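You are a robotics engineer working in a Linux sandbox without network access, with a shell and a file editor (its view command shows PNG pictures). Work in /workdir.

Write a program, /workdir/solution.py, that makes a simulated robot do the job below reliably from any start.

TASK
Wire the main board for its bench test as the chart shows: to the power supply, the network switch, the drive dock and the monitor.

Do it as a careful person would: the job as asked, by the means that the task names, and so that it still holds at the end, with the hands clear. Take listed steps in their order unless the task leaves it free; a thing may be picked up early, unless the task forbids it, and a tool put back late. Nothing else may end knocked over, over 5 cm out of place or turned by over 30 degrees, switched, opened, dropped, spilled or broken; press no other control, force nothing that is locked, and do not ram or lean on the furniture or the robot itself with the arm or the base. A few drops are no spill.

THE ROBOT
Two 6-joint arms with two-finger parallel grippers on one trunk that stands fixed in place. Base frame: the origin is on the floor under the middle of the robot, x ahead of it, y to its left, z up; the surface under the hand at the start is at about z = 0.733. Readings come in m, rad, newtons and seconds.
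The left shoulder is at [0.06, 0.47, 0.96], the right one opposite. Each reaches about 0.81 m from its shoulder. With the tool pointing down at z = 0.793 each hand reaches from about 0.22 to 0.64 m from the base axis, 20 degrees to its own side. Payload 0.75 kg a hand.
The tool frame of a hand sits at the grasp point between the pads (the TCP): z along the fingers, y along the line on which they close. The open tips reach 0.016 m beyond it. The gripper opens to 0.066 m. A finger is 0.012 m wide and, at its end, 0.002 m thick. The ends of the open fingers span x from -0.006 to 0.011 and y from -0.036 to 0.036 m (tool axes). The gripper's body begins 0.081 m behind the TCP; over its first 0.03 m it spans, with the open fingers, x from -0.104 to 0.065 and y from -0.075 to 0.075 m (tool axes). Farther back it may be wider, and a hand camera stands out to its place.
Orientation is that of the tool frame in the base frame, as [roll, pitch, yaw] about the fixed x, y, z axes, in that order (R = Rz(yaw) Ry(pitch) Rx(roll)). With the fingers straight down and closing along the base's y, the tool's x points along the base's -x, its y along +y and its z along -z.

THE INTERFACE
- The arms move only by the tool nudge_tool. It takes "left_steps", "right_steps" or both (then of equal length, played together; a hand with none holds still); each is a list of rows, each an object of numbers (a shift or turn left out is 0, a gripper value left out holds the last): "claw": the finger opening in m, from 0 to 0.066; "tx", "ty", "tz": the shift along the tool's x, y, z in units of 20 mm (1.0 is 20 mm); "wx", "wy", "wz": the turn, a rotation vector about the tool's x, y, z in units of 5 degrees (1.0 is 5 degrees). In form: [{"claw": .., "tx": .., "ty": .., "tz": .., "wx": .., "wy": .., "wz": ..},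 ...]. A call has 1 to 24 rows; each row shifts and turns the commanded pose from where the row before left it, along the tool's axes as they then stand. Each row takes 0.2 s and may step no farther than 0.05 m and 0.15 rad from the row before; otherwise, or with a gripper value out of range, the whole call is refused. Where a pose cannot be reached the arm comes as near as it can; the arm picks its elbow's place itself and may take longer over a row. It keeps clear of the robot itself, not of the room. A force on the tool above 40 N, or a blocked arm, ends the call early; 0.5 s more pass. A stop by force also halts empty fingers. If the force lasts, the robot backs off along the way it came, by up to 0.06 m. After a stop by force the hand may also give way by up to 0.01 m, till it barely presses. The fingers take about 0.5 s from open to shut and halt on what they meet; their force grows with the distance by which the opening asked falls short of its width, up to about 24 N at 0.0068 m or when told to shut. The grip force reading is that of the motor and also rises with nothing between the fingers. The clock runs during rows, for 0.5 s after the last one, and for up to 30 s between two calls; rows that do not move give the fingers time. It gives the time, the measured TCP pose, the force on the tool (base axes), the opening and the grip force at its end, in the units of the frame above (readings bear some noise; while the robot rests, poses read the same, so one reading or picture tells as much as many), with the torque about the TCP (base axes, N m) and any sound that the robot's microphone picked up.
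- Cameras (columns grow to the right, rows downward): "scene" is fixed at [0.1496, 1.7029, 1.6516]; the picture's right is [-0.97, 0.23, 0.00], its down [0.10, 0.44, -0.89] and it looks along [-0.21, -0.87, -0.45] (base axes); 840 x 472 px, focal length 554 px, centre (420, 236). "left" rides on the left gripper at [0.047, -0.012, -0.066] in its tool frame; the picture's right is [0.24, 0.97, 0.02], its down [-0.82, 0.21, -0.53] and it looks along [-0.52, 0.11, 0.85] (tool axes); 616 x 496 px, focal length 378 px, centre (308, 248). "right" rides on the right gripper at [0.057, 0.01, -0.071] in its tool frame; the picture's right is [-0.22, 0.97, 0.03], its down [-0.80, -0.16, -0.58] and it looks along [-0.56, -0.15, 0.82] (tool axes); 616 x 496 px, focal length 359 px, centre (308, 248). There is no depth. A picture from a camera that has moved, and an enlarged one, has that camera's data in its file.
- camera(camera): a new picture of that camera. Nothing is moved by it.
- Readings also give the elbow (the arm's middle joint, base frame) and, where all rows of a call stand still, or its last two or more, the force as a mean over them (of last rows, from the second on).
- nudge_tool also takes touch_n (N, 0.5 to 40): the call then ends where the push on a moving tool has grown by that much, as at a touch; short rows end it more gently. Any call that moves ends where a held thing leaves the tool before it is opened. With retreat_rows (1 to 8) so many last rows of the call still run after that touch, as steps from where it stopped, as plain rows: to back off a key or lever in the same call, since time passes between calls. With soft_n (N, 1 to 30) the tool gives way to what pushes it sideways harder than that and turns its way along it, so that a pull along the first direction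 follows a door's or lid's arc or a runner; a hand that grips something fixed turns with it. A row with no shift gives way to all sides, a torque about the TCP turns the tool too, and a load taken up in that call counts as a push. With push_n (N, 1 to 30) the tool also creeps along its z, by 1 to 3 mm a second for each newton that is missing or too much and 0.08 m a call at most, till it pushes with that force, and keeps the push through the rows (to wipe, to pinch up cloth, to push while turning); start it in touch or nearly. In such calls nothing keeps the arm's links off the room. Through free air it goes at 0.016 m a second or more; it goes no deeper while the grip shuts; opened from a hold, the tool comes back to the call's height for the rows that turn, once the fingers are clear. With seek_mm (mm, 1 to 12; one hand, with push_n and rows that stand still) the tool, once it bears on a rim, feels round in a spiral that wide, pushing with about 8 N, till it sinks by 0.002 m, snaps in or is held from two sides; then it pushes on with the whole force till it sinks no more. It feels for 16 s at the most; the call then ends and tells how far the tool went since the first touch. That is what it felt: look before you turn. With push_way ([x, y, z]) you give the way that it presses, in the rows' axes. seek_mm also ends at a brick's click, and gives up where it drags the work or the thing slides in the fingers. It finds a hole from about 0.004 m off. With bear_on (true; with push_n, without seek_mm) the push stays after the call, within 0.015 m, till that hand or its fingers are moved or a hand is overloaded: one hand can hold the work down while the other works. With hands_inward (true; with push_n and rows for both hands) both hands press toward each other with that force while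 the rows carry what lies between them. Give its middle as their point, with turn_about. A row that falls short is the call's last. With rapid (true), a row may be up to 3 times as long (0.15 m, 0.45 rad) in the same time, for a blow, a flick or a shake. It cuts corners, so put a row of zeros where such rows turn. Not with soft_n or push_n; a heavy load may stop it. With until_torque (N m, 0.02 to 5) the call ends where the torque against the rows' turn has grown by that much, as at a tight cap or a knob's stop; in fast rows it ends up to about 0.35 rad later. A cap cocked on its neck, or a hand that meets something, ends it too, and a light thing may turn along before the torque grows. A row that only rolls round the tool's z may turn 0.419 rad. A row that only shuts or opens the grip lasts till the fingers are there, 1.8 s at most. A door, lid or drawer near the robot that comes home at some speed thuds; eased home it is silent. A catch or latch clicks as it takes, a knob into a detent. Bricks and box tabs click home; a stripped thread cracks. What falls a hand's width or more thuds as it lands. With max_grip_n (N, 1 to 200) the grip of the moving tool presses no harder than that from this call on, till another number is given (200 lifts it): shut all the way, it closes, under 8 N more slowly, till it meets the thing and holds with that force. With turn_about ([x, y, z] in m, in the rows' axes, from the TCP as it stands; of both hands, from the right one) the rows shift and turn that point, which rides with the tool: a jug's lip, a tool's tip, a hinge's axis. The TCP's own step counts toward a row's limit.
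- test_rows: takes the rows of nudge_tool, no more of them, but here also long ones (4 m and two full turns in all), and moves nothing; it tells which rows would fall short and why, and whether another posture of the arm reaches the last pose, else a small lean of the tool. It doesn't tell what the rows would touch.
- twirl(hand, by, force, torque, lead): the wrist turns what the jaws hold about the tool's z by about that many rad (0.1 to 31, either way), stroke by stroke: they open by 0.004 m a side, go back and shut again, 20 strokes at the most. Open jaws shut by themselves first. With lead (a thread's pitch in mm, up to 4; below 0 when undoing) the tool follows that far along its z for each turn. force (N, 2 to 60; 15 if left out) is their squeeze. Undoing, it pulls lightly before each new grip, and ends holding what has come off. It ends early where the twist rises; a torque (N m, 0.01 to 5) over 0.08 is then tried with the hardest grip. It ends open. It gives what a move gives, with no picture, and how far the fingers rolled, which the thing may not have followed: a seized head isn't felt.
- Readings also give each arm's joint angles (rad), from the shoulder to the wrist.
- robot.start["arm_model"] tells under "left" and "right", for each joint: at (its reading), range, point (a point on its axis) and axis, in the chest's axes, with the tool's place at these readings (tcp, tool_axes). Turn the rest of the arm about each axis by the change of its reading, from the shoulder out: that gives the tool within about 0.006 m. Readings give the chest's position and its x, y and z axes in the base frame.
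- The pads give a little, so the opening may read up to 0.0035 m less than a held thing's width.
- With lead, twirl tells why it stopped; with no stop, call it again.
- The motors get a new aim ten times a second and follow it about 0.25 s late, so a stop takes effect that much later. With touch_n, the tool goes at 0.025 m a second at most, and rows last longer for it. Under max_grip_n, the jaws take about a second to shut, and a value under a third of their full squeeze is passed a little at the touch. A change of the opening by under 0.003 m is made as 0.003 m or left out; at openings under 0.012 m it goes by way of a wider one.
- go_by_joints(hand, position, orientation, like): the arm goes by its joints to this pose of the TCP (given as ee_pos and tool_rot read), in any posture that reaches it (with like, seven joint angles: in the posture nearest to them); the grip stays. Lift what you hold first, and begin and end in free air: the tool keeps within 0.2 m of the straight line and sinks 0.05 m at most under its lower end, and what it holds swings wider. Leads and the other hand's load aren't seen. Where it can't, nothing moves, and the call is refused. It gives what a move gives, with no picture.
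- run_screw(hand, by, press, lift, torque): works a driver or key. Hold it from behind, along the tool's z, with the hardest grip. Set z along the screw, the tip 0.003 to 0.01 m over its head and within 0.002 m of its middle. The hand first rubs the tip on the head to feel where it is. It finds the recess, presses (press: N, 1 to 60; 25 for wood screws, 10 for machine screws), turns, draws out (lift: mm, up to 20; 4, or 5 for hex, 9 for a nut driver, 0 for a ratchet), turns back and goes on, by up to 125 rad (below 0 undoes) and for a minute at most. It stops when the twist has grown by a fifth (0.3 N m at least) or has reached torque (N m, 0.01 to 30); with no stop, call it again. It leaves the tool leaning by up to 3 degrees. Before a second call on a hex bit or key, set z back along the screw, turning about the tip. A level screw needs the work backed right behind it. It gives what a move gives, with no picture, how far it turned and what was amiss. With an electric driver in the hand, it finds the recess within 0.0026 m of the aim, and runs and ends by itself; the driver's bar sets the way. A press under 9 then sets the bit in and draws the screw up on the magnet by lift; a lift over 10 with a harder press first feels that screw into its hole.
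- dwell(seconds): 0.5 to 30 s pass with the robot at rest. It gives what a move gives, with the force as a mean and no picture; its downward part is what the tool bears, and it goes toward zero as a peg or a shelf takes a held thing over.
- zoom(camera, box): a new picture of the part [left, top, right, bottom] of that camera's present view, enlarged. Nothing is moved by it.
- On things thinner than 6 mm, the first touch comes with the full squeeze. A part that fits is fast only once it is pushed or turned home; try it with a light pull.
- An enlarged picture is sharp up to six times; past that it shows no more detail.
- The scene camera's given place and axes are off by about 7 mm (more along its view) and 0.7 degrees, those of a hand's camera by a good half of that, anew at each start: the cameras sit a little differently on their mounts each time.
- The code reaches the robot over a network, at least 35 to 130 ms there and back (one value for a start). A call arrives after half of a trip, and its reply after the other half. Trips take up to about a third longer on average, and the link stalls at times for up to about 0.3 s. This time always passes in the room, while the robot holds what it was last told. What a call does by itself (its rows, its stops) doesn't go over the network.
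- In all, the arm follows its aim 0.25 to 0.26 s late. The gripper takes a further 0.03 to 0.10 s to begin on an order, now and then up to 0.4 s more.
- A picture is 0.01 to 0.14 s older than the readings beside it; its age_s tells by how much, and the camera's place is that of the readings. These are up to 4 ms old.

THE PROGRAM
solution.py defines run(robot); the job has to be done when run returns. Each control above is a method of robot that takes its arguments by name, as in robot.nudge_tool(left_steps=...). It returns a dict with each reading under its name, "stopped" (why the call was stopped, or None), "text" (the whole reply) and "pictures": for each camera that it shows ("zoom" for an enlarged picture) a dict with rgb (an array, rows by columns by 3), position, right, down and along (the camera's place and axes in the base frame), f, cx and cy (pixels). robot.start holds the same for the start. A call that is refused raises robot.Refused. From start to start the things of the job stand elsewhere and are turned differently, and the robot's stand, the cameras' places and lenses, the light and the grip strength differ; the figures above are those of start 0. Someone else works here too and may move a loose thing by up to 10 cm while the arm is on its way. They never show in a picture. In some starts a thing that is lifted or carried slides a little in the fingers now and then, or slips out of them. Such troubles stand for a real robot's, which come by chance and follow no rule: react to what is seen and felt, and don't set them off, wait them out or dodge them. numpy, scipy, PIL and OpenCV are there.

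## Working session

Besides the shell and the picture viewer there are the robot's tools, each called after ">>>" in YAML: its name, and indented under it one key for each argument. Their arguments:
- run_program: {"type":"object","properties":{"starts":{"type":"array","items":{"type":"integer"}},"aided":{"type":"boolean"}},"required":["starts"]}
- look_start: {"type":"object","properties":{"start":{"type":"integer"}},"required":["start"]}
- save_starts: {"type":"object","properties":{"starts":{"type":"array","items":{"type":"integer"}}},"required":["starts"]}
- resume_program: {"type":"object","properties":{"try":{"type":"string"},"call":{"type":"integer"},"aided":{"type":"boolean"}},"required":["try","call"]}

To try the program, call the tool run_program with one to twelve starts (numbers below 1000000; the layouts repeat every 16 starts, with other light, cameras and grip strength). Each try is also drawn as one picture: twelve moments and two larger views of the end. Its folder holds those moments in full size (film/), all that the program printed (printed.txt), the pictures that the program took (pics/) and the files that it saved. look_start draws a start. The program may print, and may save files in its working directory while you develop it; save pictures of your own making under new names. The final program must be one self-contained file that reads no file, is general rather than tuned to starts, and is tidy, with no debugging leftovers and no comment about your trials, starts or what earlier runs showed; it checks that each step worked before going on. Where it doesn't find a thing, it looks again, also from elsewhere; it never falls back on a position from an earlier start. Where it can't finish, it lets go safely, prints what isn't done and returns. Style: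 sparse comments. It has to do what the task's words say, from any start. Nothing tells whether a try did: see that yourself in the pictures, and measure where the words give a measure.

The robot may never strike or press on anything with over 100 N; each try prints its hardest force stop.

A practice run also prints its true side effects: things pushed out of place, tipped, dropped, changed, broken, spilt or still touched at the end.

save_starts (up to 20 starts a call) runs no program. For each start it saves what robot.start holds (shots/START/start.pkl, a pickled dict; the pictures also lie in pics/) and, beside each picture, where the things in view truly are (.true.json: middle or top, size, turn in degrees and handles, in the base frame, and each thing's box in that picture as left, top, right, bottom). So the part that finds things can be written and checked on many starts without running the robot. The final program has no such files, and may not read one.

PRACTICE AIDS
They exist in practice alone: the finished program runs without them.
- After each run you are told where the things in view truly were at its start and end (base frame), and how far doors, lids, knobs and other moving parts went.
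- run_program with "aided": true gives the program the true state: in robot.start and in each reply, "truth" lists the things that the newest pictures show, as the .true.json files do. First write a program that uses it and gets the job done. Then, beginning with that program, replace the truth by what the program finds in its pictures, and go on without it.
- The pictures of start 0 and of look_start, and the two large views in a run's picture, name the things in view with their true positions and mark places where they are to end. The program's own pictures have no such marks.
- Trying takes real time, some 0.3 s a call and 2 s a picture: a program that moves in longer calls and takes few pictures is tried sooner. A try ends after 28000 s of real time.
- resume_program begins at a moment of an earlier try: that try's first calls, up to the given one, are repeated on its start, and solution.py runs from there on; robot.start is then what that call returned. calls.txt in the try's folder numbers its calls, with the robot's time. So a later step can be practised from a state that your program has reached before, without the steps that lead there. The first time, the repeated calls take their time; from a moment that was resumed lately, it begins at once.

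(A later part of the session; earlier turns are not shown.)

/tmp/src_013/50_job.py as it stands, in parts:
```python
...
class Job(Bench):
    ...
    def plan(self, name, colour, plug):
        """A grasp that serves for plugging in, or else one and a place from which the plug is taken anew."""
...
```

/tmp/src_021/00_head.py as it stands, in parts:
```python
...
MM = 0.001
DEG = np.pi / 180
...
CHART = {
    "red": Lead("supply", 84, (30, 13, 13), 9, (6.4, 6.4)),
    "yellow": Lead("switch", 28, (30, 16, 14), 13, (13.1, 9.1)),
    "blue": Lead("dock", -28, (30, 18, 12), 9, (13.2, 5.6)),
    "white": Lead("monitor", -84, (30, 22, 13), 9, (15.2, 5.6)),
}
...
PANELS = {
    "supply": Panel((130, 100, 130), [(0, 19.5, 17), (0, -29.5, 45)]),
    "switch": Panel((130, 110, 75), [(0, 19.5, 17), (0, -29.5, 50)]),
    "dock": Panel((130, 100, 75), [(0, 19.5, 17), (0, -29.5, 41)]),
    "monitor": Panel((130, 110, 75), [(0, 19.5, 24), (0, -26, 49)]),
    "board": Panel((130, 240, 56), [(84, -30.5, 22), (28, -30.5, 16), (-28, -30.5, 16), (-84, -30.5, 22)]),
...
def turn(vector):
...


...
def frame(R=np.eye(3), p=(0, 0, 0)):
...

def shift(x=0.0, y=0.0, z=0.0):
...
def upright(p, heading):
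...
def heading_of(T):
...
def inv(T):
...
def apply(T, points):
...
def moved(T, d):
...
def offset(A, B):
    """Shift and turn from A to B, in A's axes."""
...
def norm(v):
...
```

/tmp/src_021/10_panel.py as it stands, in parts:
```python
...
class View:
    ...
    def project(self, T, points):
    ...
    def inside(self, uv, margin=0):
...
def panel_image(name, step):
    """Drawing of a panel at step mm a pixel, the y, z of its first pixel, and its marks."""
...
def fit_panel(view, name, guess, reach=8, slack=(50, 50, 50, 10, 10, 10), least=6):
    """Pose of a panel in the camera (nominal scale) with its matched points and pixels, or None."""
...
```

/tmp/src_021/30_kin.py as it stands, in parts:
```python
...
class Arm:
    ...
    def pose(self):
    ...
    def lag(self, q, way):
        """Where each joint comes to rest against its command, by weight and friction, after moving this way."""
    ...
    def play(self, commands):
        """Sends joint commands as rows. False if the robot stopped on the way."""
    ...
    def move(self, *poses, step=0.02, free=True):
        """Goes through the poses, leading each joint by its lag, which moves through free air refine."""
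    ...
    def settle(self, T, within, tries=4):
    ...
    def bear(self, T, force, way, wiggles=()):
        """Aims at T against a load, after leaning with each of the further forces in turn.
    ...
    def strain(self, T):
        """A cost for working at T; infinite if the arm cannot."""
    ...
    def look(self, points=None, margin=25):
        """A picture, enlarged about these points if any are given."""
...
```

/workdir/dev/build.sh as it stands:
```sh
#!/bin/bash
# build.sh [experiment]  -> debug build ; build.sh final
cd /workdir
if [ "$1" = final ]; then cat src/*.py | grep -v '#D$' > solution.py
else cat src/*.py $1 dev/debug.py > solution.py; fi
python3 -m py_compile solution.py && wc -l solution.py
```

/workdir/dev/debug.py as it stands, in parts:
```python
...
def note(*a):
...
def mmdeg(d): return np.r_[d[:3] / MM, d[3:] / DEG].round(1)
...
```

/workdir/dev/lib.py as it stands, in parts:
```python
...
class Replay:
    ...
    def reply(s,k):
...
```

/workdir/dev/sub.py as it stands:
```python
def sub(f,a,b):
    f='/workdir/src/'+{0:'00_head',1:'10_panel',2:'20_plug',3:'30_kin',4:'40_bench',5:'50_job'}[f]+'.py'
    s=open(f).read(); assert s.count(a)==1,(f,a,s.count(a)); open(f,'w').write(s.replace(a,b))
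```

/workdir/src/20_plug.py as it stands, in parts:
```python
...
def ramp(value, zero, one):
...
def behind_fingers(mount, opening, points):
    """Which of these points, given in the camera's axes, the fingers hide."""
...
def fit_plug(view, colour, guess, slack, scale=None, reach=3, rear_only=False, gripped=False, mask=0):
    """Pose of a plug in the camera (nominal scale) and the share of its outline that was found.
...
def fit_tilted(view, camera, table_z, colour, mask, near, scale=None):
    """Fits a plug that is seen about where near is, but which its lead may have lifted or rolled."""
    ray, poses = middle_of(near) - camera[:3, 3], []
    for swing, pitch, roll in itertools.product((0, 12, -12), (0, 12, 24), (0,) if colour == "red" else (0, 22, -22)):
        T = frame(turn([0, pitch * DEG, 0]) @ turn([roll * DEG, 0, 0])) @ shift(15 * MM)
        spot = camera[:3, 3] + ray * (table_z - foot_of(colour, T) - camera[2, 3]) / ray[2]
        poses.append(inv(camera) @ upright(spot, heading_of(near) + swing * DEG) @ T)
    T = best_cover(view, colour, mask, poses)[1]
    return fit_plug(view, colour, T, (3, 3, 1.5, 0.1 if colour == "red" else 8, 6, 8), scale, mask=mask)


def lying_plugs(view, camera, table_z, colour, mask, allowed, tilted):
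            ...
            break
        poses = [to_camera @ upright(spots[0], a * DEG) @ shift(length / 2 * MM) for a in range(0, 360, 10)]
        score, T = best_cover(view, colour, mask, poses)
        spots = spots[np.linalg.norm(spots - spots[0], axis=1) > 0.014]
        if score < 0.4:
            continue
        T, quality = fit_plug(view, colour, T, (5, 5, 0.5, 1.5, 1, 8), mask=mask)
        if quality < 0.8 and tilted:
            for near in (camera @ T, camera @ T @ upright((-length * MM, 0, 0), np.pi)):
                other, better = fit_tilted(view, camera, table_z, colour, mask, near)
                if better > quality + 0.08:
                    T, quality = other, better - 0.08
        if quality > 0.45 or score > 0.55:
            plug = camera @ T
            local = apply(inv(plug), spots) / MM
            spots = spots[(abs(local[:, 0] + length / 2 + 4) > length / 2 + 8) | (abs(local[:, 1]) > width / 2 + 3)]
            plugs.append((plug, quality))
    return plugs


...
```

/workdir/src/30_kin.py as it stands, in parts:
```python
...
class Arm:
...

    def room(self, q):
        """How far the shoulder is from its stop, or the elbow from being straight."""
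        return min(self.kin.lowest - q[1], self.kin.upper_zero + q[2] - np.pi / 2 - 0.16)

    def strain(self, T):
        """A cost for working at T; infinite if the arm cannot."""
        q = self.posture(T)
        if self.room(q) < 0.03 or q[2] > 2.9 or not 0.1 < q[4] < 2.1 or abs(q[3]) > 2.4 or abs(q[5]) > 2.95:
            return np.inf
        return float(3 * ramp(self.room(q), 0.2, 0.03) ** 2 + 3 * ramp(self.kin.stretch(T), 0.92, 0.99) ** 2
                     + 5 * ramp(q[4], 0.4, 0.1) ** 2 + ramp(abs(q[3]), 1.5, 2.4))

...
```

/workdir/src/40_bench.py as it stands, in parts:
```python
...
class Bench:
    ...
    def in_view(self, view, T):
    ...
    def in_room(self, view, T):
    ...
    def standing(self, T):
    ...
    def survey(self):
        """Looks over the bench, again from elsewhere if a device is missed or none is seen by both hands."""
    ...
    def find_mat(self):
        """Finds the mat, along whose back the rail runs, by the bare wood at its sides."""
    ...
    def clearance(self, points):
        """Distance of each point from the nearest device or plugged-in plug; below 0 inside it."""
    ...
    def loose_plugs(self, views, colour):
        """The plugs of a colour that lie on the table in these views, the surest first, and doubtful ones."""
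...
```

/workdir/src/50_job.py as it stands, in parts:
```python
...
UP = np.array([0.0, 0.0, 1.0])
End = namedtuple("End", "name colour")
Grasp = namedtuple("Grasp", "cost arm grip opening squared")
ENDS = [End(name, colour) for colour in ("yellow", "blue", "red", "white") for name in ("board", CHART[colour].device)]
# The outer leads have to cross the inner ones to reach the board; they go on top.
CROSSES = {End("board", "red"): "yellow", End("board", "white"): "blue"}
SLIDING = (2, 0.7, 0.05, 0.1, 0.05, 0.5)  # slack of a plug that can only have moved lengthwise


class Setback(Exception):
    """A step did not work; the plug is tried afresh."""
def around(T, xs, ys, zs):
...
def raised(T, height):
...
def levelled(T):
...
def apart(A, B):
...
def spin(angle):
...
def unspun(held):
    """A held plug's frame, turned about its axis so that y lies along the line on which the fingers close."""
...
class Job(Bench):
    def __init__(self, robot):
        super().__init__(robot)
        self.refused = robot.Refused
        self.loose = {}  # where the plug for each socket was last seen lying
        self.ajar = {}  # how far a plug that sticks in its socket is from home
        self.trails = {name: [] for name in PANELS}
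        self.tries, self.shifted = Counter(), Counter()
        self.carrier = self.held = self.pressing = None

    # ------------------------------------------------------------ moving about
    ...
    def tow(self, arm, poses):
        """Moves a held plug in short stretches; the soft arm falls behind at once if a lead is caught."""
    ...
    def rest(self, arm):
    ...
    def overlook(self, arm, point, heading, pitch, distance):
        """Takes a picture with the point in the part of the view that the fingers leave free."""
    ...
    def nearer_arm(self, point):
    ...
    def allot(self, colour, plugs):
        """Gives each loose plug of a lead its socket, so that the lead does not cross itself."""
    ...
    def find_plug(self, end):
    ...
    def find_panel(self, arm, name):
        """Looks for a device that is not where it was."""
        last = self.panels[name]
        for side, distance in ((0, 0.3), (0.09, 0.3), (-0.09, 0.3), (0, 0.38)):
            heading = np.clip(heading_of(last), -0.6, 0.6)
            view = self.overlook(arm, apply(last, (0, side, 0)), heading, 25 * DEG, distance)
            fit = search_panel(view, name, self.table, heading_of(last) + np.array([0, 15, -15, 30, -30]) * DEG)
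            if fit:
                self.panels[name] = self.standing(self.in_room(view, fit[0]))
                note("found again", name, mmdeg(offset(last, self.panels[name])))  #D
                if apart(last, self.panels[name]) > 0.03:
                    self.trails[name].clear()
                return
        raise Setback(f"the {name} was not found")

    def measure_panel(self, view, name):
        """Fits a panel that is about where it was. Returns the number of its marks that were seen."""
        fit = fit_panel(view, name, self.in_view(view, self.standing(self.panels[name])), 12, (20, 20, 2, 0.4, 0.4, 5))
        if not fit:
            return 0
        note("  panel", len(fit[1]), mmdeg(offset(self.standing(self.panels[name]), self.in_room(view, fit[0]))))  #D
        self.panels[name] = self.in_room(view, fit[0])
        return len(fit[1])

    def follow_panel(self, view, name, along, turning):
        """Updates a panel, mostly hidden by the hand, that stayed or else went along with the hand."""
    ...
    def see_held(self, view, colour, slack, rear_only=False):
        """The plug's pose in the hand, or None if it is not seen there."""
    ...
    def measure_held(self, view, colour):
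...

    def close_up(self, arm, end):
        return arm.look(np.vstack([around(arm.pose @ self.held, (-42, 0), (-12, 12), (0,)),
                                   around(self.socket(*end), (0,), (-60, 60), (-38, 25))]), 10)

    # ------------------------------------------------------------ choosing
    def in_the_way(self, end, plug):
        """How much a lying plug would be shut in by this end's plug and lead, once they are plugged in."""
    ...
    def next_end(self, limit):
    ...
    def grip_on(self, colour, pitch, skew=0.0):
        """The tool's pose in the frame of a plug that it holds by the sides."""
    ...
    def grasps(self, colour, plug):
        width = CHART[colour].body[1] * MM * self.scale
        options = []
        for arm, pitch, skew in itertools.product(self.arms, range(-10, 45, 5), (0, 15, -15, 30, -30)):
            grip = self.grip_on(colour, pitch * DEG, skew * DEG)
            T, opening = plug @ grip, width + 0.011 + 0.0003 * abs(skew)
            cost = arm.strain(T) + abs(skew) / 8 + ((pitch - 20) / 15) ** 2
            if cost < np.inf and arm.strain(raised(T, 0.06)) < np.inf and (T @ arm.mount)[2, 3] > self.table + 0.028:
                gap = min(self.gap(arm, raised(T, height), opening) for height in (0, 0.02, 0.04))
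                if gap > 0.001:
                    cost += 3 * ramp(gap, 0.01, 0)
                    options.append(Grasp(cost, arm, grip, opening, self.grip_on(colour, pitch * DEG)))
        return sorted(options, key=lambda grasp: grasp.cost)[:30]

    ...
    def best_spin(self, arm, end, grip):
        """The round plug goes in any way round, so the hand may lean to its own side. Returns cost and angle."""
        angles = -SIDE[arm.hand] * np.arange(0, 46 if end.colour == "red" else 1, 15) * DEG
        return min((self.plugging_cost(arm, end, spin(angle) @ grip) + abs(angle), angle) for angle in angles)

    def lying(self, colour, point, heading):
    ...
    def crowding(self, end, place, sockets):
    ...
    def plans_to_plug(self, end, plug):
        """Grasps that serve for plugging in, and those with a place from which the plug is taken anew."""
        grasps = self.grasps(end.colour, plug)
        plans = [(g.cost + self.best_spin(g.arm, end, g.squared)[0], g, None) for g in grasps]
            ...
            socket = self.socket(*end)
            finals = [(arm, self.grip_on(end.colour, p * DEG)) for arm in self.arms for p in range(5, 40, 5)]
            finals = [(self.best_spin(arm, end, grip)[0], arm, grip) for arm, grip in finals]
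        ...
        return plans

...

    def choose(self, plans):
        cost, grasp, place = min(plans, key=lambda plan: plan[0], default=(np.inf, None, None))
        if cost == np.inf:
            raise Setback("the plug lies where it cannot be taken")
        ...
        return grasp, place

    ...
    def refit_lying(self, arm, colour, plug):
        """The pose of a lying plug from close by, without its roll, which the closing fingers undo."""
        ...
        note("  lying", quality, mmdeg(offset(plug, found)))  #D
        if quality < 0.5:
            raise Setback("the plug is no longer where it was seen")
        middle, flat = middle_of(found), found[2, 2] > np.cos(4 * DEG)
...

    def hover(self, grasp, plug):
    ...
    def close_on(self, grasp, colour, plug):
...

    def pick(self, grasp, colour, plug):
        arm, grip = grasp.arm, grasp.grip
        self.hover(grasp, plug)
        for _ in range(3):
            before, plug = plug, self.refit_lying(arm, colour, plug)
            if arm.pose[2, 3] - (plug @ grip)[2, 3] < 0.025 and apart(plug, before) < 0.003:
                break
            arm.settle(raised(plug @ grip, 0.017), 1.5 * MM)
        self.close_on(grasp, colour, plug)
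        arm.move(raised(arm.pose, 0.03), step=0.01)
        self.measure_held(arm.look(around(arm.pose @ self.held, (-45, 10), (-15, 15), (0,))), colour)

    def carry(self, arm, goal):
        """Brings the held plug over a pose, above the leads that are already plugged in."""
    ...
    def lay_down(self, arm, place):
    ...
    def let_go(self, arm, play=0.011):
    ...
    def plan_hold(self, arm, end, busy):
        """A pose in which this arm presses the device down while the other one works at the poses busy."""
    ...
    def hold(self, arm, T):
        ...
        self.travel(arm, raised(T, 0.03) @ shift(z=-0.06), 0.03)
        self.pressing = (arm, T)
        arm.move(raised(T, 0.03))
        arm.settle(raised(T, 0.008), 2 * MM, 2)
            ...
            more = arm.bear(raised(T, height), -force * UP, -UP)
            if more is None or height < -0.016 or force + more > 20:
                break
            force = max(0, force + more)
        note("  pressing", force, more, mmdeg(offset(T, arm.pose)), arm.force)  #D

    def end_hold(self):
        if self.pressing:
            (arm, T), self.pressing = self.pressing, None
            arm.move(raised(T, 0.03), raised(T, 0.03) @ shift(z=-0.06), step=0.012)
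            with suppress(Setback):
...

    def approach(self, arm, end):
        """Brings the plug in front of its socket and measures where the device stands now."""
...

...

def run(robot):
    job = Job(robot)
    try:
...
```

View /workdir/v/a.png

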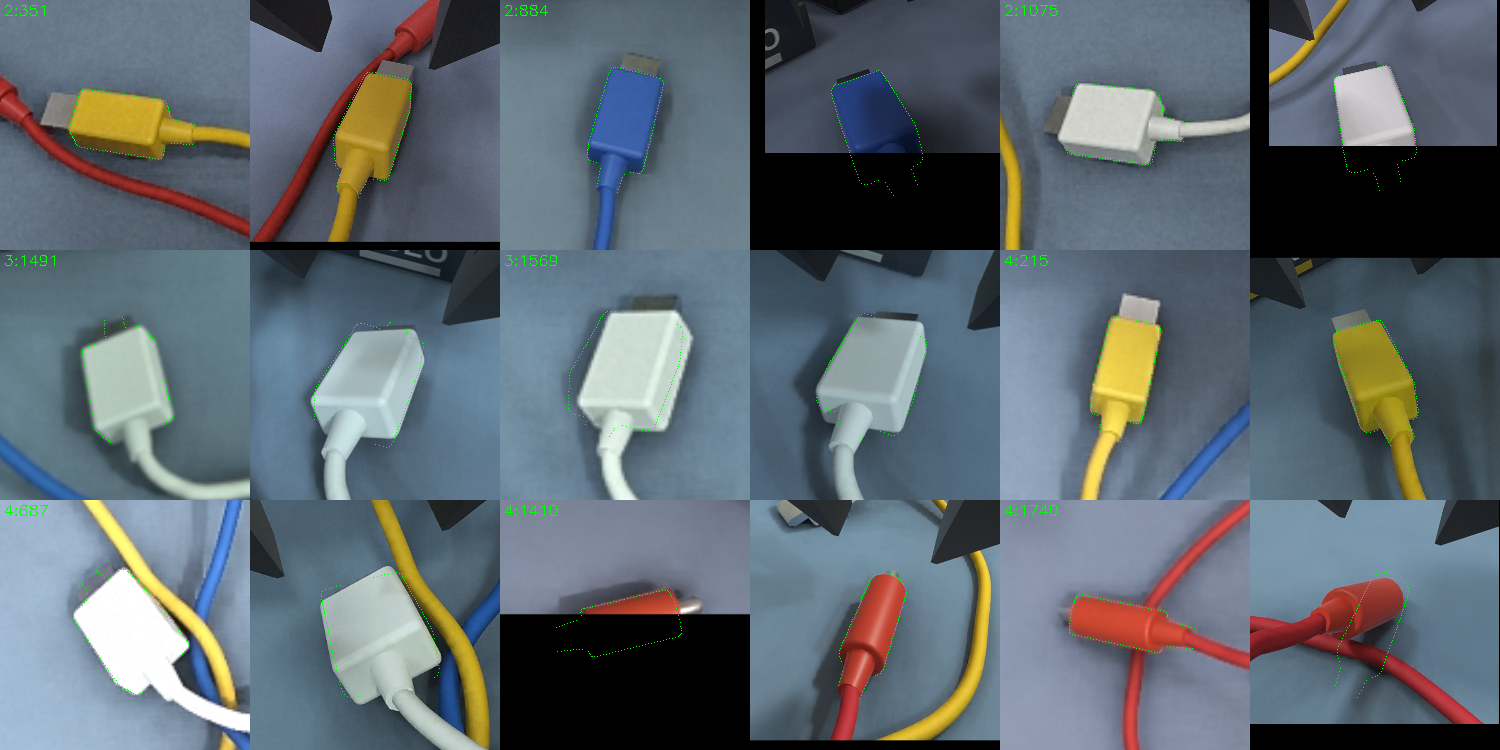

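```bash
cd /workdir/dev; python3 - <<'E'
from sub import sub
sub(2,'''            for near in (camera @ T, camera @ T @ upright((-length * MM, 0, 0), np.pi)):
                other, better = fit_tilted(view, camera, table_z, colour, mask, near)
                if better > quality + 0.08:
                    T, quality = other, better - 0.08
''','''            other, better = fit_tilted(view, camera, table_z, colour, mask, camera @ T)
            if better > quality + 0.08:
                T, quality = other, better - 0.08
''')
sub(2,'''    for swing, pitch, roll in itertools.product((0, 12, -12), (0, 12, 24), (0,) if colour == "red" else (0, 22, -22)):
''','''    rolls = (0,) if colour == "red" else (0, 22, -22)
    for swing, pitch, roll in itertools.product(range(-36, 37, 12), (0, 12, 24), rolls):
''')
sub(5,'''        if quality < 0.5:
            raise Setback("the plug is no longer''','''        if quality < 0.45:
            raise Setback("the plug is no longer''')

# ---- arms
sub(3,'''                     + 5 * ramp(q[4], 0.4, 0.1) ** 2 + ramp(abs(q[3]), 1.5, 2.4))''','''                     + 5 * ramp(q[4], 0.4, 0.1) ** 2 + ramp(abs(q[3]), 1.5, 2.4) + 6 * ramp(q[2], 2.5, 2.9) ** 2)''')

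# ---- job state
sub(5,'''        self.ajar = {}  # how far a plug that sticks in its socket is from home
        self.trails = {name: [] for name in PANELS}
        self.tries, self.shifted = Counter(), Counter()
        self.carrier = self.held = self.pressing = None
''','''        self.ajar = {}  # pose, against its socket, of a plug that sticks there but is not home
        self.homes, self.trails = {}, {}  # where each device stood at first, and the way that it slid
        self.tries, self.shifted = Counter(), Counter()
        self.carrier = self.held = self.pressing = None
        self.unseen = 0.0  # how far the device being pushed has gone since it was last seen
        self.chance = np.random.default_rng(0)
''')
sub(5,'''SLIDING = (2, 0.7, 0.05, 0.1, 0.05, 0.5)  # slack of a plug that can only have moved lengthwise
''','''SLIDING = (2, 0.7, 0.05, 0.1, 0.05, 0.5)  # slack of a plug that can only have moved lengthwise
MOUTH = 3.2 * MM  # a tip that is in no deeper than this is not yet guided by its socket
''')
sub(5,'''                if apart(last, self.panels[name]) > 0.03:
                    self.trails[name].clear()
''','')
sub(5,'''        fit = fit_panel(view, name, self.in_view(view, self.standing(self.panels[name])), 12, (20, 20, 2, 0.4, 0.4, 5))
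        if not fit:
''','''        guess, slack = self.in_view(view, self.standing(self.panels[name])), (20, 20, 2, 0.4, 0.4, 5)
        fit = fit_panel(view, name, guess, 12, slack) or fit_panel(view, name, guess, 26, slack)
        if not fit:
''')
sub(5,'''    def close_up(self, arm, end):
        return arm.look(np.vstack([around(arm.pose @ self.held, (-42, 0), (-12, 12), (0,)),
                                   around(self.socket(*end), (0,), (-60, 60), (-38, 25))]), 10)
''','''    def marks_in_sight(self, arm, name, plug):
        """Corners of a panel's marks that the fingers and the plugs leave in sight, with the held plug at this pose."""
        marks = panel_image(name, 0.5)[2]
        corners = [(0, y + a * w, z + b * h) for y, z, w, h in marks for a in (-1.2, 0, 1.2) for b in (-0.8, 0.8)]
        points = apply(self.panels[name], np.array(corners) * MM * self.scale)
        camera = plug @ inv(self.held) @ arm.mount
        hidden = behind_fingers(arm.mount, arm.width, apply(inv(camera), points))
        hidden |= ~arm.lens.inside(arm.lens.project(inv(camera), points))
        rays = points + np.linspace(0, 0.9, 30)[:, None, None] * (camera[:3, 3] - points)
        for T in [plug] + [self.socket(*end) for end in self.plugged]:
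            x, y, z = abs(np.moveaxis(apply(inv(T @ shift(-0.015)), rays), -1, 0)) / MM
            hidden |= ((x < 16) & (y < 10) & (z < 7) | (x < 70) & (y < 5) & (z < 6)).any(axis=0)
        return points.reshape(-1, 6, 3)[~hidden.reshape(-1, 6).any(axis=1)]

    def close_up(self, arm, end):
        plug, socket = arm.pose @ self.held, self.socket(*end)
        marks = sorted(self.marks_in_sight(arm, end.name, plug), key=lambda mark: norm(mark[2] - socket[:3, 3]))
        return arm.look(np.vstack([around(plug, (-42, 0), (-12, 12), (0,)), around(socket, (0,), (-55, 55), (-38, 25)),
                                   *marks[:9]]), 10)
''')
sub(5,'''    def choose(self, plans):
        cost, grasp, place = min(plans, key=lambda plan: plan[0], default=(np.inf, None, None))
''','''    def choose(self, end, plans):
        """The cheapest plan; after failures, others get their turn."""
        spread = 2 * max(0, self.tries[end] - 2)
        cost, grasp, place = min(plans, key=lambda plan: plan[0] + spread * self.chance.random(),
                                 default=(np.inf, None, None))
''')
sub(5,"itertools.product(self.arms, range(-10, 45, 5), (0, 15, -15, 30, -30))","itertools.product(self.arms, range(-10, 50, 5), (0, 15, -15, 30, -30))")
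sub(5,"for p in range(5, 40, 5)]","for p in range(5, 50, 5)]")
sub(5,"spin(angle) @ grip) + abs(angle), angle)","spin(angle) @ grip) + 5 * abs(angle), angle)")
sub(5,'''    def pick(self, grasp, colour, plug):
        arm, grip = grasp.arm, grasp.grip
        self.hover(grasp, plug)
        for _ in range(3):
            before, plug = plug, self.refit_lying(arm, colour, plug)
            if arm.pose[2, 3] - (plug @ grip)[2, 3] < 0.025 and apart(plug, before) < 0.003:
                break
            arm.settle(raised(plug @ grip, 0.017), 1.5 * MM)
        self.close_on(grasp, colour, plug)
        arm.move(raised(arm.pose, 0.03), step=0.01)
        self.measure_held(arm.look(around(arm.pose @ self.held, (-45, 10), (-15, 15), (0,))), colour)
''','''    def pick(self, end, planner):
        """Finds and lifts the plug. Returns the arm and, unless it can be plugged in like this, a place for it."""
        plug = self.find_plug(end)
        for _ in range(3):
            grasp, place = self.choose(end, planner(end, plug))
            self.hover(grasp, plug)
            before, plug = plug, self.refit_lying(grasp.arm, end.colour, plug)
            if apart(before, plug) < 0.012 and norm(offset(before, plug)[3:]) < 10 * DEG:
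                break
        arm = grasp.arm
        for _ in range(3):
            arm.settle(raised(plug @ grasp.grip, 0.017), 1.5 * MM)
            before, plug = plug, self.refit_lying(arm, end.colour, plug)
            if apart(before, plug) < 0.003:
                break
        self.close_on(grasp, end.colour, plug)
        arm.move(raised(arm.pose, 0.03), step=0.01)
        self.measure_held(arm.look(around(arm.pose @ self.held, (-45, 10), (-15, 15), (0,))), end.colour)
        return arm, place
''')
s=open('/workdir/src/50_job.py').read()
a=s.index('    def approach(self, arm, end):'); b=s.index('def run(robot):')
new='''    def lookouts(self, arm, end):
        """Poses for the held plug, in front of its socket, from which much of the panel is seen; the best first."""
        socket, options, chosen = levelled(self.socket(*end)), [], []
        for back, side, up in itertools.product((40, 55, 70), range(-45, 46, 15), (20, 34, 48, 60)):
            plug = socket @ shift(-back * MM, side * MM, up * MM)
            y = apply(inv(socket), self.marks_in_sight(arm, end.name, plug))[:, 2, 1] / MM
            worth = min(len(y), 16) + min(y.max(initial=0), 45) / 10 + min(-y.min(initial=0), 45) / 10
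            options.append((arm.strain(plug @ inv(self.held)) + abs(side) / 20 + abs(up - 34) / 15 - worth, plug))
        for _, plug in sorted(options, key=lambda item: item[0]):
            if all(apart(plug, other) > 0.025 for other in chosen):
                chosen.append(plug)
        return chosen[:3]

    def approach(self, arm, end):
        """Brings the plug in front of its socket and measures where the device stands now."""
        for goal in self.lookouts(arm, end):
            if apart(goal, arm.pose @ self.held) > 0.06:
                self.carry(arm, goal)
            if apart(goal, arm.pose @ self.held) > 0.008:
                self.tow(arm, [goal @ inv(self.held)])
            note("  lookout", mmdeg(self.seat(arm, end))[:3], len(self.marks_in_sight(arm, end.name, arm.pose @ self.held)))  #D
            view = arm.look()
            self.measure_held(view, end.colour)
            if self.measure_panel(view, end.name):
                self.tow(arm, [levelled(self.socket(*end)) @ shift(-0.045, 0, 0.02) @ inv(self.held)])
                return
        raise Setback(f"the {end.name} is no longer where it was")

    def seat(self, arm, end):
        """Where the held plug stands against its place at home in the socket."""
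        return offset(levelled(self.socket(*end)), arm.pose @ self.held)

    def tip_of(self, end):
        return CHART[end.colour].tip * MM * self.scale

    def line_up(self, arm, end, gaps):
        tip = self.tip_of(end)
        for k in range(14):
            gap = gaps.pop(0) if gaps else 0.004 - 0.0012 * (k % 2)
            start = arm.pose
            if not arm.move(levelled(self.socket(*end)) @ shift(-tip - gap) @ inv(self.held), step=0.007):
                break
            view = self.close_up(arm, end)
            if not self.follow_panel(view, end.name, (arm.pose - start)[:2, 3] * (gap < 0.02 and not k), 1):
                self.measure_panel(view, end.name)
            if gap > 0.01:
                self.measure_held(view, end.colour)
            else:
                now = self.see_held(view, end.colour, SLIDING, True)
                if now is None or apart(now, self.held) > 0.002:
                    note("  moved in hand", self.quality, now is None or mmdeg(offset(self.held, now)))  #D
                    gaps = [0.011]
            miss = offset(levelled(self.socket(*end)), arm.pose @ self.held @ shift(tip))
            note("  line", self.quality, self.marks, mmdeg(miss))  #D
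            lined_up = miss[0] > -0.006 and abs(miss[1:3]).max() < 1.2 * MM and norm(miss[3:]) < 2 * DEG
            if (lined_up and not gaps) or miss[0] > 1.5 * MM:
                return
        raise Setback("the plug could not be lined up")

    def lean(self, arm, end, aim, force, way, wiggle=False):
        """One step with the plug at its socket. Returns the force that was lacking and the plug's new depth."""
        start, depth = arm.pose @ self.held, self.seat(arm, end)[0]
        more = arm.bear(aim @ shift(depth) @ inv(self.held), force, way, [3 * UP, -3 * UP] if wiggle else [])
        view = self.close_up(arm, end)
        along = (arm.pose @ self.held - start)[:2, 3]
        if self.follow_panel(view, end.name, along, 3):
            self.unseen = 0.0
        else:
            self.unseen += norm(along)
            if not self.pressing and depth > -0.005:
                self.panels[end.name] = shift(*along) @ self.panels[end.name]
        if self.unseen > 0.04:
            raise Setback(f"the {end.name} is out of sight")
        now = self.see_held(view, end.colour, SLIDING, True)
        slip = 0 if now is None else offset(self.held, now)[0]
        note("  %s %.0f" % ("f" if way @ aim[:3, 0] > 0.99 else "pull", force @ way + (more or 0)),  #D
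             (aim[:3, :3].T @ arm.force).round().astype(int), self.quality, self.marks,  #D
             mmdeg(self.seat(arm, end))[[0, 1, 2, 4, 5]],  #D
             "dev", mmdeg(offset(self.homes[end.name], self.panels[end.name]))[[0, 1, 5]],  #D
             "slip", slip / MM, "side", force @ aim[:3, 1])  #D
        return more, self.seat(arm, end)[0] + slip * (norm(force) > 14)

    def centring(self, arm, end, across):
        """Builds up the force across the socket that moves a plug stuck in its mouth to the middle."""
        miss = self.seat(arm, end)[1:3]
        return np.clip(0.9 * across - np.sign(miss) * ramp(abs(miss), 0.1 * MM, 0.8 * MM), (-5, -3), (5, 3))

    def enter(self, arm, end):
        """Feels the tip into the socket with a light push. False if it stays on the rim."""
        tip, first = self.tip_of(end), levelled(self.socket(*end))
        force, across, self.unseen = 0.0, np.zeros(2), 0.0
        for _ in range(11):
            socket = levelled(self.socket(*end))
            x, y, z = self.seat(arm, end)[:3] + (tip, 0, 0)
            if abs(y) > 3 * MM or abs(z) > 3.5 * MM:
                return False
            if x > 2.2 * MM or apart(first, socket) > 0.005:
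                break
            if x > -0.8 * MM:
                force, across = force + 1.0, self.centring(arm, end, across)
            aim = socket @ shift(max(0.8 * MM, 0.6 * MM - x))
            if self.lean(arm, end, aim, socket[:3, :3] @ (force, *across), socket[:3, 0])[0] is None:
                break
        x, y = self.seat(arm, end)[:2]
        return x + tip > 1.2 * MM and abs(y) < 1.2 * MM

    def steering(self, name, force):
        """How hard, up to 1, a sliding device's socket has to go left for its back to meet the rail squarely."""
        back, free = offset(self.mat, self.panels[name] @ shift(0.125)), ramp(force, 13, 9)
        outside = np.sign(back[1]) * ramp(abs(back[1]) - self.mat_half, -0.055, -0.025)
        askew = back[5] / DEG + 20 * free * outside
        return np.sign(askew) * ramp(abs(askew) - 5 * free, 3, 10)

    def push_home(self, arm, end):
        """Pushes until the plug snaps in, following the device if it slides. False if it jams in the mouth."""
        tip, first = self.tip_of(end), levelled(self.socket(*end))
        force, across, step, stuck, snapped, sliding = 2.0, np.zeros(2), 0.0015, 0, False, False
        for _ in range(150):
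            socket, start = levelled(self.socket(*end)), arm.pose @ self.held
            self.trails[end.name].append(levelled(self.panels[end.name]))
            sliding |= apart(first, socket) > 0.004 and not self.pressing and end.name != "board"
            steer = self.steering(end.name, force) if sliding and not snapped else 0
            aim = socket @ upright((step * (1 - 0.9 * abs(steer)), 0.004 * steer, 0), -0.033 * steer)
            push = socket[:3, :3] @ (force, across[0] + max(3, 0.25 * force) * steer, across[1])
            self.brace(-np.clip(force - 12, 0, 11) * socket[:3, 0])
            more, depth = self.lean(arm, end, aim, push, socket[:3, 0], stuck > 0.5 and force > 7 and not snapped)
            if snapped or (depth > -0.8 * MM and force > 24):
                return True
            snapped = "snap" in arm.reply["text"]
            if more is None or force + more > 38:
                break
            if depth + tip < MOUTH + MM and abs(self.seat(arm, end)[1]) > 2.5 * MM or depth + tip < MOUTH and force > 22:
                return False
            progress = apart(start, arm.pose @ self.held)
            stuck = ramp(progress, 1.2 * MM, 0.4 * MM)
            force = max(1.5, force + 0.8 * more + 1.6 * stuck)
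            across = self.centring(arm, end, across) if stuck > 0.5 and depth + tip < MOUTH + MM else across / 2
            step = min(1.5 * progress + 0.5 * MM, 5 * MM)
        if not snapped and depth < -1.1 * MM:
            raise Setback("the plug did not go home")
        return True

    def astray(self, name, panel):
        """How far a device is from where it stood; 1 is out of place."""
        d = offset(self.homes[name] @ shift(0.065), panel @ shift(0.065))
        return max(norm(d[:2]) / 0.05, abs(d[5]) / (30 * DEG))

    def worst_reach(self, end):
        """The cost of the hardest socket still free on this end's device, should it slide a little farther."""
        grips = [(arm, shift(0.008), pitch * DEG) for arm in self.arms for pitch in (20, 30, 40)]
        return max((min(self.best_spin(arm, other, T @ self.grip_on(other.colour, pitch))[0] for arm, T, pitch in grips)
                    for other in set(ENDS) - self.plugged - {end} if other.name == end.name), default=0)

    def draw_back(self, arm, end):
        """Brings a device that has slid too far back along its trail, by a light pull. False if the plug came loose."""
        name, trail, force = end.name, self.trails[end.name], 0.0
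        to_socket = inv(self.panels[name]) @ self.socket(*end)
        for _ in range(110 * (self.astray(name, self.panels[name]) > 0.8 or self.worst_reach(end) > 6)):
            panel = levelled(self.panels[name])
            while len(trail) > 1 and (norm(offset(panel @ to_socket, trail[-1] @ to_socket)[:2]) < 0.015
                                      or self.astray(name, trail[-1]) > self.astray(name, panel) + 0.5):
                trail.pop()
            d = offset(panel @ to_socket, trail[-1] @ to_socket) * (1, 1, 0, 0, 0, 1)
            if norm(d[:3]) < 0.005 or (self.astray(name, panel) < 0.6 and self.worst_reach(end) < 3):
                break
            way = panel[:3, :3] @ d[:3] / norm(d[:3])
            step = np.clip(d * 0.004 / norm(d[:3]), -0.035, 0.035)
            more, depth = self.lean(arm, end, moved(panel @ to_socket, step), force * way, way)
            if "pop" in arm.reply["text"] or depth < -3 * MM:
                return False
            if more is None or force + more > 15:
                break
            force = max(0, force + 0.8 * more)
        return True

    def plug_in(self, arm, end):
        started = self.ajar.pop(end, None) is not None
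        if not started:
            self.held = self.held @ spin(-self.best_spin(arm, end, inv(self.held))[1])
            self.approach(arm, end)
        busy = [self.socket(*end) @ shift(x) @ inv(self.held) for x in (-0.035, 0.008)] + [arm.pose]
        hold = self.plan_hold(arm.other, end, busy)
        if hold is not None:
            self.hold(arm.other, hold)
        for k in range(5):
            if k or not started:
                self.line_up(arm, end, [0.011] if k else [0.025, 0.011])
                started = self.enter(arm, end)
            if started and self.push_home(arm, end):
                break
            arm.relax()
        else:
            raise Setback("the plug met the rim of its socket")
        arm.relax()
        self.end_hold()
        if not self.draw_back(arm, end) and not self.push_home(arm, end):
            raise Setback("the plug came out again")
        self.plugged.add(end)
        self.loose.pop(end, None)
        arm.relax()
        self.let_go(arm)

    # ------------------------------------------------------------ the order of work

    def put_away(self, end):
        """After a setback: leaves the held plug in its socket or lays it down, and clears both hands."""
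        if arm := self.carrier:
            arm.relax()
            self.end_hold()
            plug, seat = arm.pose @ self.held, self.seat(arm, end)
            if seat[0] + self.tip_of(end) > MOUTH and norm(seat[1:3]) < 3 * MM:
                self.ajar[end] = shift(seat[0])
                self.let_go(arm)
            elif arm.width > 0.004 and plug[2, 3] > self.table + 0.02:
                if self.clearance(plug[:3, 3]) < 0.025:
                    arm.move(plug @ shift(-0.03) @ inv(self.held), step=0.005, free=False)
                    plug = arm.pose @ self.held
                self.held = unspun(self.held)
                places = [self.lying(end.colour, apply(plug, (-back, side, 0)), heading_of(plug))
                          for back in (0, 0.03, 0.06) for side in (0, 0.025, -0.025, 0.05, -0.05)]
                before = self.loose.get(end, plug)
                plug = min(places, key=lambda T: self.crowding(end, T, self.plugged) + 40 * apart(T, plug)
                           + 30 * apart(T, before) + min(arm.strain(T @ inv(self.held)), 20))
                arm.move(raised(plug, 0.06) @ inv(self.held), step=0.012, free=False)
                self.lay_down(arm, plug)
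            else:
                self.let_go(arm)
            self.loose[end] = self.lying(end.colour, plug[:3, 3], heading_of(plug))
        self.end_hold()
        for arm in self.arms:
            if arm.pose[2, 3] < self.table + 0.07:
                arm.move(raised(arm.pose, self.table + 0.09 - arm.pose[2, 3]), step=0.012)

    def attempt(self, end):
        blockers = [other for other, T in self.loose.items() if other != end and other not in self.ajar
                    and self.shifted[other] < 3 and self.in_the_way(end, T) > 0.4]
        clearing = bool(blockers) and end not in self.ajar
        end = blockers[0] if clearing else end
        (self.shifted if clearing else self.tries)[end] += 1
        note("=====", "clear" if clearing else "", *end)  #D
        try:
            for arm in self.arms:
                if not arm.command_known:
                    self.rest(arm)
            if self.tries[end] > 1 and not clearing and self.inspect(end):
                return
            if end in self.ajar:
                plug = levelled(self.socket(*end)) @ self.ajar[end]
                grasp, place = self.choose(end, self.plans_to_plug(end, plug))
                self.hover(grasp, plug)
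                self.measure_panel(grasp.arm.look(), end.name)
                self.close_on(grasp, end.colour, levelled(self.socket(*end)) @ self.ajar[end])
                arm = grasp.arm
                self.measure_held(self.close_up(arm, end), end.colour)
            else:
                arm, place = self.pick(end, self.plans_to_clear if clearing else self.plans_to_plug)
            if place is None:
                self.plug_in(arm, end)
            else:
                self.carry(arm, place)
                self.lay_down(arm, place)
                self.loose[end] = place
                self.shifted[end] += not clearing
        except (Setback, self.refused):
            note("SETBACK", traceback.format_exc().splitlines()[-1].split(": ", 1)[-1])  #D
            self.put_away(end)

    def inspect(self, end):
        """Looks where the device stands and what is in its socket. True if the plug is home."""
        arm = self.nearer_arm(self.socket(*end)[:3, 3])
        for swing in (0, 15, -15):
            socket = self.socket(*end)
            view = self.overlook(arm, apply(socket, (-0.01, 0, 0)), heading_of(socket) + swing * DEG, 12 * DEG, 0.2)
            if self.measure_panel(view, end.name):
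                break
            self.find_panel(arm, end.name)
        else:
            raise Setback(f"the {end.name} was not seen")
        socket = levelled(self.socket(*end))
        view = arm.look(around(socket, (-55, 5), (-20, 20), (0,)))

        def best_fit(guesses, slack, rear_only):
            T, quality = max((fit_plug(view, end.colour, self.in_view(view, socket @ guess), slack, rear_only=rear_only)
                              for guess in guesses), key=lambda fit: fit[1])
            note("inspect", *end, quality, mmdeg(offset(socket, self.in_room(view, T))))  #D
            return inv(socket) @ self.in_room(view, T) if quality > 0.45 else None

        self.plugged.discard(end)
        self.ajar.pop(end, None)
        straight = best_fit([shift(x) for x in (0, -0.005, -0.01)], (3, 1, 0.05, 0.1, 0.05, 2), True)
        if straight is not None and straight[0, 3] > -2 * MM:
            self.plugged.add(end)
            self.loose.pop(end, None)
            return True
        drooping = [frame(turn([0, -droop, swing])) @ shift(x) for x in (-0.004, -0.008) for droop in (0, 0.15, 0.3)
                    for swing in (0, 0.15, -0.15)]
        for T in (straight, best_fit(drooping, (3, 1, 1, 2, 4, 5), False)):
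            if T is not None:
                self.ajar[end] = T
        return False

    def work(self):
        if not self.survey():
            raise Setback("not found: " + ", ".join(sorted(set(PANELS) - set(self.panels))))
        self.find_mat()
        self.homes = dict(self.panels)
        self.trails = {name: [T @ shift(-0.025), T] for name, T in self.panels.items()}
        for colour in CHART:
            self.allot(colour, self.loose_plugs(self.views, colour)[0])
        for limit in (5, 7, 9):
            while end := self.next_end(limit):
                self.attempt(end)
            for end in sorted(self.plugged | set(self.ajar), key=lambda end: self.socket(*end)[1, 3]):
                try:
                    self.inspect(end)
                except Setback as setback:
                    print(f"Not checked: the {end.colour} plug at the {end.name}, because {setback}.")
            if len(self.plugged) == len(ENDS):
                break


'''
open('/workdir/src/50_job.py','w').write(s[:a]+new+s[b:])
sub(3,'''    def room(self, q):''','''    def relax(self):
        self.play([self.q - self.lag(self.q, 0)])

    def room(self, q):''')
sub(5,'''        self.pressing = (arm, T)
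        arm.move(raised(T, 0.03))''','''        self.pressing = Hold(arm, T, 0.0)
        arm.move(raised(T, 0.03))''')
sub(5,'''            if more is None or height < -0.016 or force + more > 20:
                break
            force = max(0, force + more)
        note("  pressing", force, more, mmdeg(offset(T, arm.pose)), arm.force)  #D

    def end_hold(self):
        if self.pressing:
            (arm, T), self.pressing = self.pressing, None
''','''            if more is None or height < -0.016 or force + more > 22:
                break
            force = max(0, force + more)
        note("  pressing", force, more, mmdeg(offset(T, arm.pose)), arm.force)  #D
        self.pressing = Hold(arm, raised(T, height), force)

    def brace(self, pull):
        """Leans the holding hand against the push on its device."""
        if self.pressing and norm(pull) > 1:
            arm, T, force = self.pressing
            arm.bear(T, (pull / 21 - UP) * force, -UP)
            note("  brace", norm(pull), (arm.pose - T)[:3, 3] / MM, arm.force)  #D

    def end_hold(self):
        if self.pressing:
            (arm, T, _), self.pressing = self.pressing, None
''')
sub(5,'''ENDS = [End(''','''Hold = namedtuple("Hold", "arm pose force")
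ENDS = [End(''')
E
python3 plan.py 'list(range(12))' 2>&1 | cut -c1-200
```

```text
0 rsu:L20/1 wmo:R20/1 ysw:L30/1 clr-bdo:R20/3>(0,-24) bbo:R20/0 ybo:R40/6 rbo:L25/1 clr-wbo:R15/3>(-25,-48) bdo:R20/0 wbo:R15/0
1 ybo:R35/2 bbo:R20/0 rsu:L30/0 wmo:R20/2 ysw:L20/0 rbo:L25/0 clr-wbo:R20/2>(-25,-24) bdo:R20/0 wbo:R20/0
2 ybo:L25/0 ysw:L20/0 bbo:R30/2 bdo:R20/0 rbo:L20/0 rsu:L30/0 wbo:R10/2 wmo:R20/2
3 ybo:L20/0 ysw:L20/0 bbo:R25/0 wmo:R20/0 rbo:L20/0 rsu:L10/2 clr-wbo:R35/11>(0,-84) bdo:R20/0 wbo:R20/3
4 ysw:L25/0 bbo:R20/0 ybo:R25/0 rbo:L30/2 rsu:L30/1 wmo:R20/1 clr-wbo:R15/5>(-25,-12) bdo:R20/0 wbo:R15/0
5 ybo:L20/0 ysw:L20/0 rbo:L10/1 rsu:L30/2 wmo:R20/0 bbo:R15/1 bdo:R20/0 wbo:R20/0
6 ysw:L20/0 bbo:R20/0 ybo:L25/0 rbo:L15/1 rsu:L15/2 wmo:R20/2 clr-wbo:R10/5>(0,-72) bdo:R20/0 wbo:R10/0
7 bbo:R40/3 bdo:R20/0 rsu:L30/1 ysw:L20/0 wbo:R25/0 wmo:R20/2 ybo:L25/1 rbo:L20/0
8 ybo:L20/0 bbo:L30/0 bdo:R35/6 rsu:L15/3 wbo:R20/8>(5,94) wbo:L40/5 wmo:R30/0 ysw:L20/0 rbo:L10/0
9 bdo:R20/0 bbo:L20/0 ybo:L20/0 rsu:L35/8 wbo:R25/0 wmo:R20/1 clr-rbo:L15/7>(0,-24) ysw:L15/0 rbo:L15/0
10 ybo:R35/2 bbo:R20/0 rsu:L15/2 wmo:R20/2 ysw:L20/0 rbo:L20/1 clr-wbo:R15/3>(0,-48) bdo:R20/0 wbo:R15/0
11 ybo:L20/0 bbo:L30/2 bdo:R20/0 rsu:L35/8 wbo:R25/0 wmo:R20/2 clr-rbo:L5/4>(0,36) ysw:L15/0 rbo:L5/1
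```

```bash
cd /workdir/dev; python3 - <<'E'
from sub import sub
sub(5," > self.astray(name, panel) + 0.5):"," > self.astray(name, panel)):")
sub(5,'''snapped = "snap" in arm.reply["text"]''','''snapped = "snap" in arm.reply["text"] + arm.other.reply["text"]''')
import pickle,collections
C=collections.Counter()
for s in (2,3,4,5,7,8):
    _,calls,_=pickle.load(open(f'../runs/018_start{s}/log.pkl','rb'))
    for n,kw,r in calls:
        for l in r.get('text','').split('\n'):
            if 'heard' in l: C[n,l[:40]]+=1
print(C)
E
cd ..; dev/build.sh
```

```text
Counter({('nudge_tool', 'heard: snap'): 31})
1899 solution.py
```

>>> run_program:
  starts: [4,8]
  aided: true

```text
start 4: the program ran to its end; ended at 1059 s after 1288 calls; force stops 0; side effects: none; picture: runs/022_start4/film.png
truly, at the start (base frame, m): red lead middle [0.322, 0.199, 0.746]; red plug middle [0.448, 0.246, 0.75], turned -91.0 degrees; red plug middle [0.43, 0.168, 0.75], turned -73.0 degrees; yellow lead middle [0.314, -0.029, 0.746]; yellow plug middle [0.398, 0.067, 0.75], turned -61.0 degrees; yellow plug middle [0.44, -0.011, 0.751], turned -59.0 degrees; blue lead middle [0.358, -0.055, 0.747]; blue plug middle [0.487, -0.105, 0.749], turned -127.0 degrees; blue plug middle [0.4, -0.166, 0.749], turned -135.0 degrees; white lead middle [0.364, -0.338, 0.746]; white plug middle [0.458, -0.243, 0.75], turned -65.0 degrees; white plug middle [0.474, -0.319, 0.75], turned -55.0 degrees; drive dock middle [0.599, -0.296, 0.804], turned -92.0 degrees; test monitor middle [0.588, -0.434, 0.843], turned -88.0 degrees; main board test rig middle [0.607, -0.096, 0.771], turned -89.0 degrees; network switch middle [0.59, 0.114, 0.78], turned -87.0 degrees
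truly, at the end (base frame, m): red lead middle [0.492, 0.167, 0.791]; red plug middle [0.506, 0.351, 0.787], turned 92.0 degrees; red plug middle [0.516, -0.017, 0.787], turned -89.0 degrees; yellow lead middle [0.421, -0.011, 0.764]; yellow plug middle [0.522, -0.073, 0.787], turned -84.0 degrees; blue lead middle [0.417, -0.19, 0.768]; blue plug middle [0.523, -0.126, 0.787], turned -89.0 degrees; blue plug middle [0.529, -0.294, 0.787], turned -91.0 degrees; white lead middle [0.424, -0.308, 0.764]; white plug middle [0.528, -0.181, 0.787], turned -86.0 degrees; white plug middle [0.528, -0.431, 0.787], turned -91.0 degrees; wireless card middle [0.506, 0.484, 0.756], turned -90.0 degrees; green memory card middle [0.507, 0.564, 0.756], turned -90.0 degrees; bench power supply middle [0.581, 0.352, 0.807], turned -89.0 degrees; test monitor middle [0.607, -0.432, 0.843], turned -90.0 degrees; drive dock middle [0.608, -0.295, 0.804], turned -90.0 degrees

start 8: the program ran to its end; ended at 2394 s after 2020 calls; force stops 2, the hardest at 59 N; side effects: none; picture: runs/022_start8/film.png
truly, at the start (base frame, m): red lead middle [0.303, 0.374, 0.74]; red plug middle [0.422, 0.441, 0.744], turned -73.0 degrees; red plug middle [0.413, 0.324, 0.744], turned -103.0 degrees; yellow lead middle [0.375, 0.204, 0.74]; yellow plug middle [0.47, 0.283, 0.744], turned -65.0 degrees; yellow plug middle [0.508, 0.177, 0.744], turned -88.0 degrees; blue lead middle [0.363, 0.028, 0.74]; blue plug middle [0.507, -0.003, 0.743], turned -128.0 degrees; blue plug middle [0.422, -0.052, 0.743], turned -103.0 degrees; white lead middle [0.422, -0.245, 0.74]; white plug middle [0.421, -0.101, 0.744], turned -26.0 degrees; white plug middle [0.537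, -0.185, 0.744], turned -26.0 degrees; network switch middle [0.58, 0.325, 0.773], turned -74.0 degrees; bench power supply middle [0.539, 0.507, 0.799], turned -81.0 degrees; drive dock middle [0.663, -0.056, 0.797], turned -85.0 degrees; main board test rig middle [0.608, 0.129, 0.764], turned -79.0 degrees
truly, at the end (base frame, m): red lead middle [0.385, 0.204, 0.752]; red plug middle [0.559, 0.187, 0.78], turned -93.0 degrees; yellow lead middle [0.44, 0.224, 0.757]; yellow plug middle [0.547, 0.323, 0.78], turned -80.0 degrees; yellow plug middle [0.558, 0.135, 0.78], turned -94.0 degrees; blue lead middle [0.367, 0.025, 0.74]; blue plug middle [0.509, -0.01, 0.743], turned -132.0 degrees; blue plug middle [0.423, -0.054, 0.743], turned -102.0 degrees; white lead middle [0.449, -0.13, 0.752]; white plug middle [0.469, 0.04, 0.747], turned -59.0 degrees; white plug middle [0.606, -0.216, 0.78], turned -85.0 degrees; bench power supply middle [0.539, 0.507, 0.799], turned -81.0 degrees; network switch middle [0.621, 0.335, 0.773], turned -81.0 degrees
Not done: the blue lead is not plugged into the board.
Not done: the blue lead is not plugged into the dock.
Not done: the red lead is not plugged into the supply.
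Not done: the white lead is not plugged into the board.
```

```bash
cd /workdir; python3 dev/s.py 022_start4 022_start8 | cut -c1-170 | head -60
```

```text
## 022_start4
36 switch-yellow looks:1 L25/0.2 line:4 f:19x21N d0.2 dev[20 -9 -3] !: snap
113 board-blue looks:1 R20/0.0 hold:19 line:3 f:23x23N d0.5 dev[1 -0 -0] !: snap pull:10x11N d0.4 dev[-19 -2 -2]
248 board-yellow looks:1 R20/0.1 line:5 f:24x30N d0.4 dev[2 -2 -2] !: snap pull:13x16N d0.1 dev[-14 -7 2]
358 board-red looks:1 L30/2.1 hold:21 line:4 f:28x25N d0.1 dev[-14 -7 2] !: snap
532 supply-red looks:1 L25/2.4 line:4 f:63x490N d-3.5 dev[49 34 -23] @712 SETBACK the plug did not go home
715 supply-red
971 ! heard: snap
1012 monitor-white looks:1 R20/1.6 line:4 f:14x13N d0.3 dev[19 5 -3] !: snap
1081 dock-blue looks:1 R20/0.0 line:3 f:15x18N d0.2 dev[10 -1 2] !: snap
1156 board-white looks:1 R15/0.1 hold:17 line:3 f:20x18N d-0.1 dev[-5 -1 3] !: snap
1288 PLUGGED 8 dict_values([1, 1, 1, 1, 2, 1, 1, 1])
rsu 0.98 -3.7 | rsu 1.00 -3.5 | wmo 0.99 0.2 | bdo 0.97 -0.4 | wbo 1.00 0. | bbo 1.00 -0.7 | ybo 0.97 -0.3 | rbo 0.98 -0.8 | ysw 0.81 0.1 | rsu 0.98 0.
## 022_start8
36 board-yellow looks:1 L20/0.0 hold:19 line:3 f:26x31N d-0.7 dev[36 -16 -5] !: snap pull:10x-2N d-0.8 dev[-21 -0 -1]
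178 switch-yellow looks:1 L20/0.0 @198 SETBACK a lead is caught
205 switch-yellow
235 switch-yellow
265 board-blue looks:1 L30/0.4 @282 SETBACK the fingers did not get down beside the plug
283 board-blue
304 board-blue
325 dock-blue looks:1 R35/5.4 @340 SETBACK the fingers did not get down beside the plug
341 dock-blue
360 dock-blue
379 supply-red looks:1 L15/2.2 @401 SETBACK a lead is caught
408 supply-red
438 supply-red
468 monitor-white looks:1 R30/0.4 @476 SETBACK the plug is no longer where it was seen
477 monitor-white
488 monitor-white
507 switch-yellow
538 switch-yellow
566 board-red looks:1 L10/0.4 @586 SETBACK a lead is caught
593 board-red
623 board-red
653 board-blue
675 board-blue
696 dock-blue
715 dock-blue
734 board-red
765 board-red
795 supply-red
825 supply-red
855 monitor-white
867 monitor-white
886 clear-board-blue looks:1 L25/2.7> @902 SETBACK the fingers did not get down beside the plug
903 clear-board-blue looks:1 L25/2.9> @919 SETBACK the fingers did not get down beside the plug
920 clear-board-blue looks:1 L30/2.7> @936 SETBACK the fingers did not get down beside the plug
937 board-white looks:1 R45/5.2 @945 SETBACK the plug is no longer where it was seen
946 board-white
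960 board-white
973 board-white
987 board-white
1004 board-blue
1025 dock-blue
1036 supply-red
1060 monitor-white
1082 switch-yellow
1102 board-blue
1124 dock-blue
```

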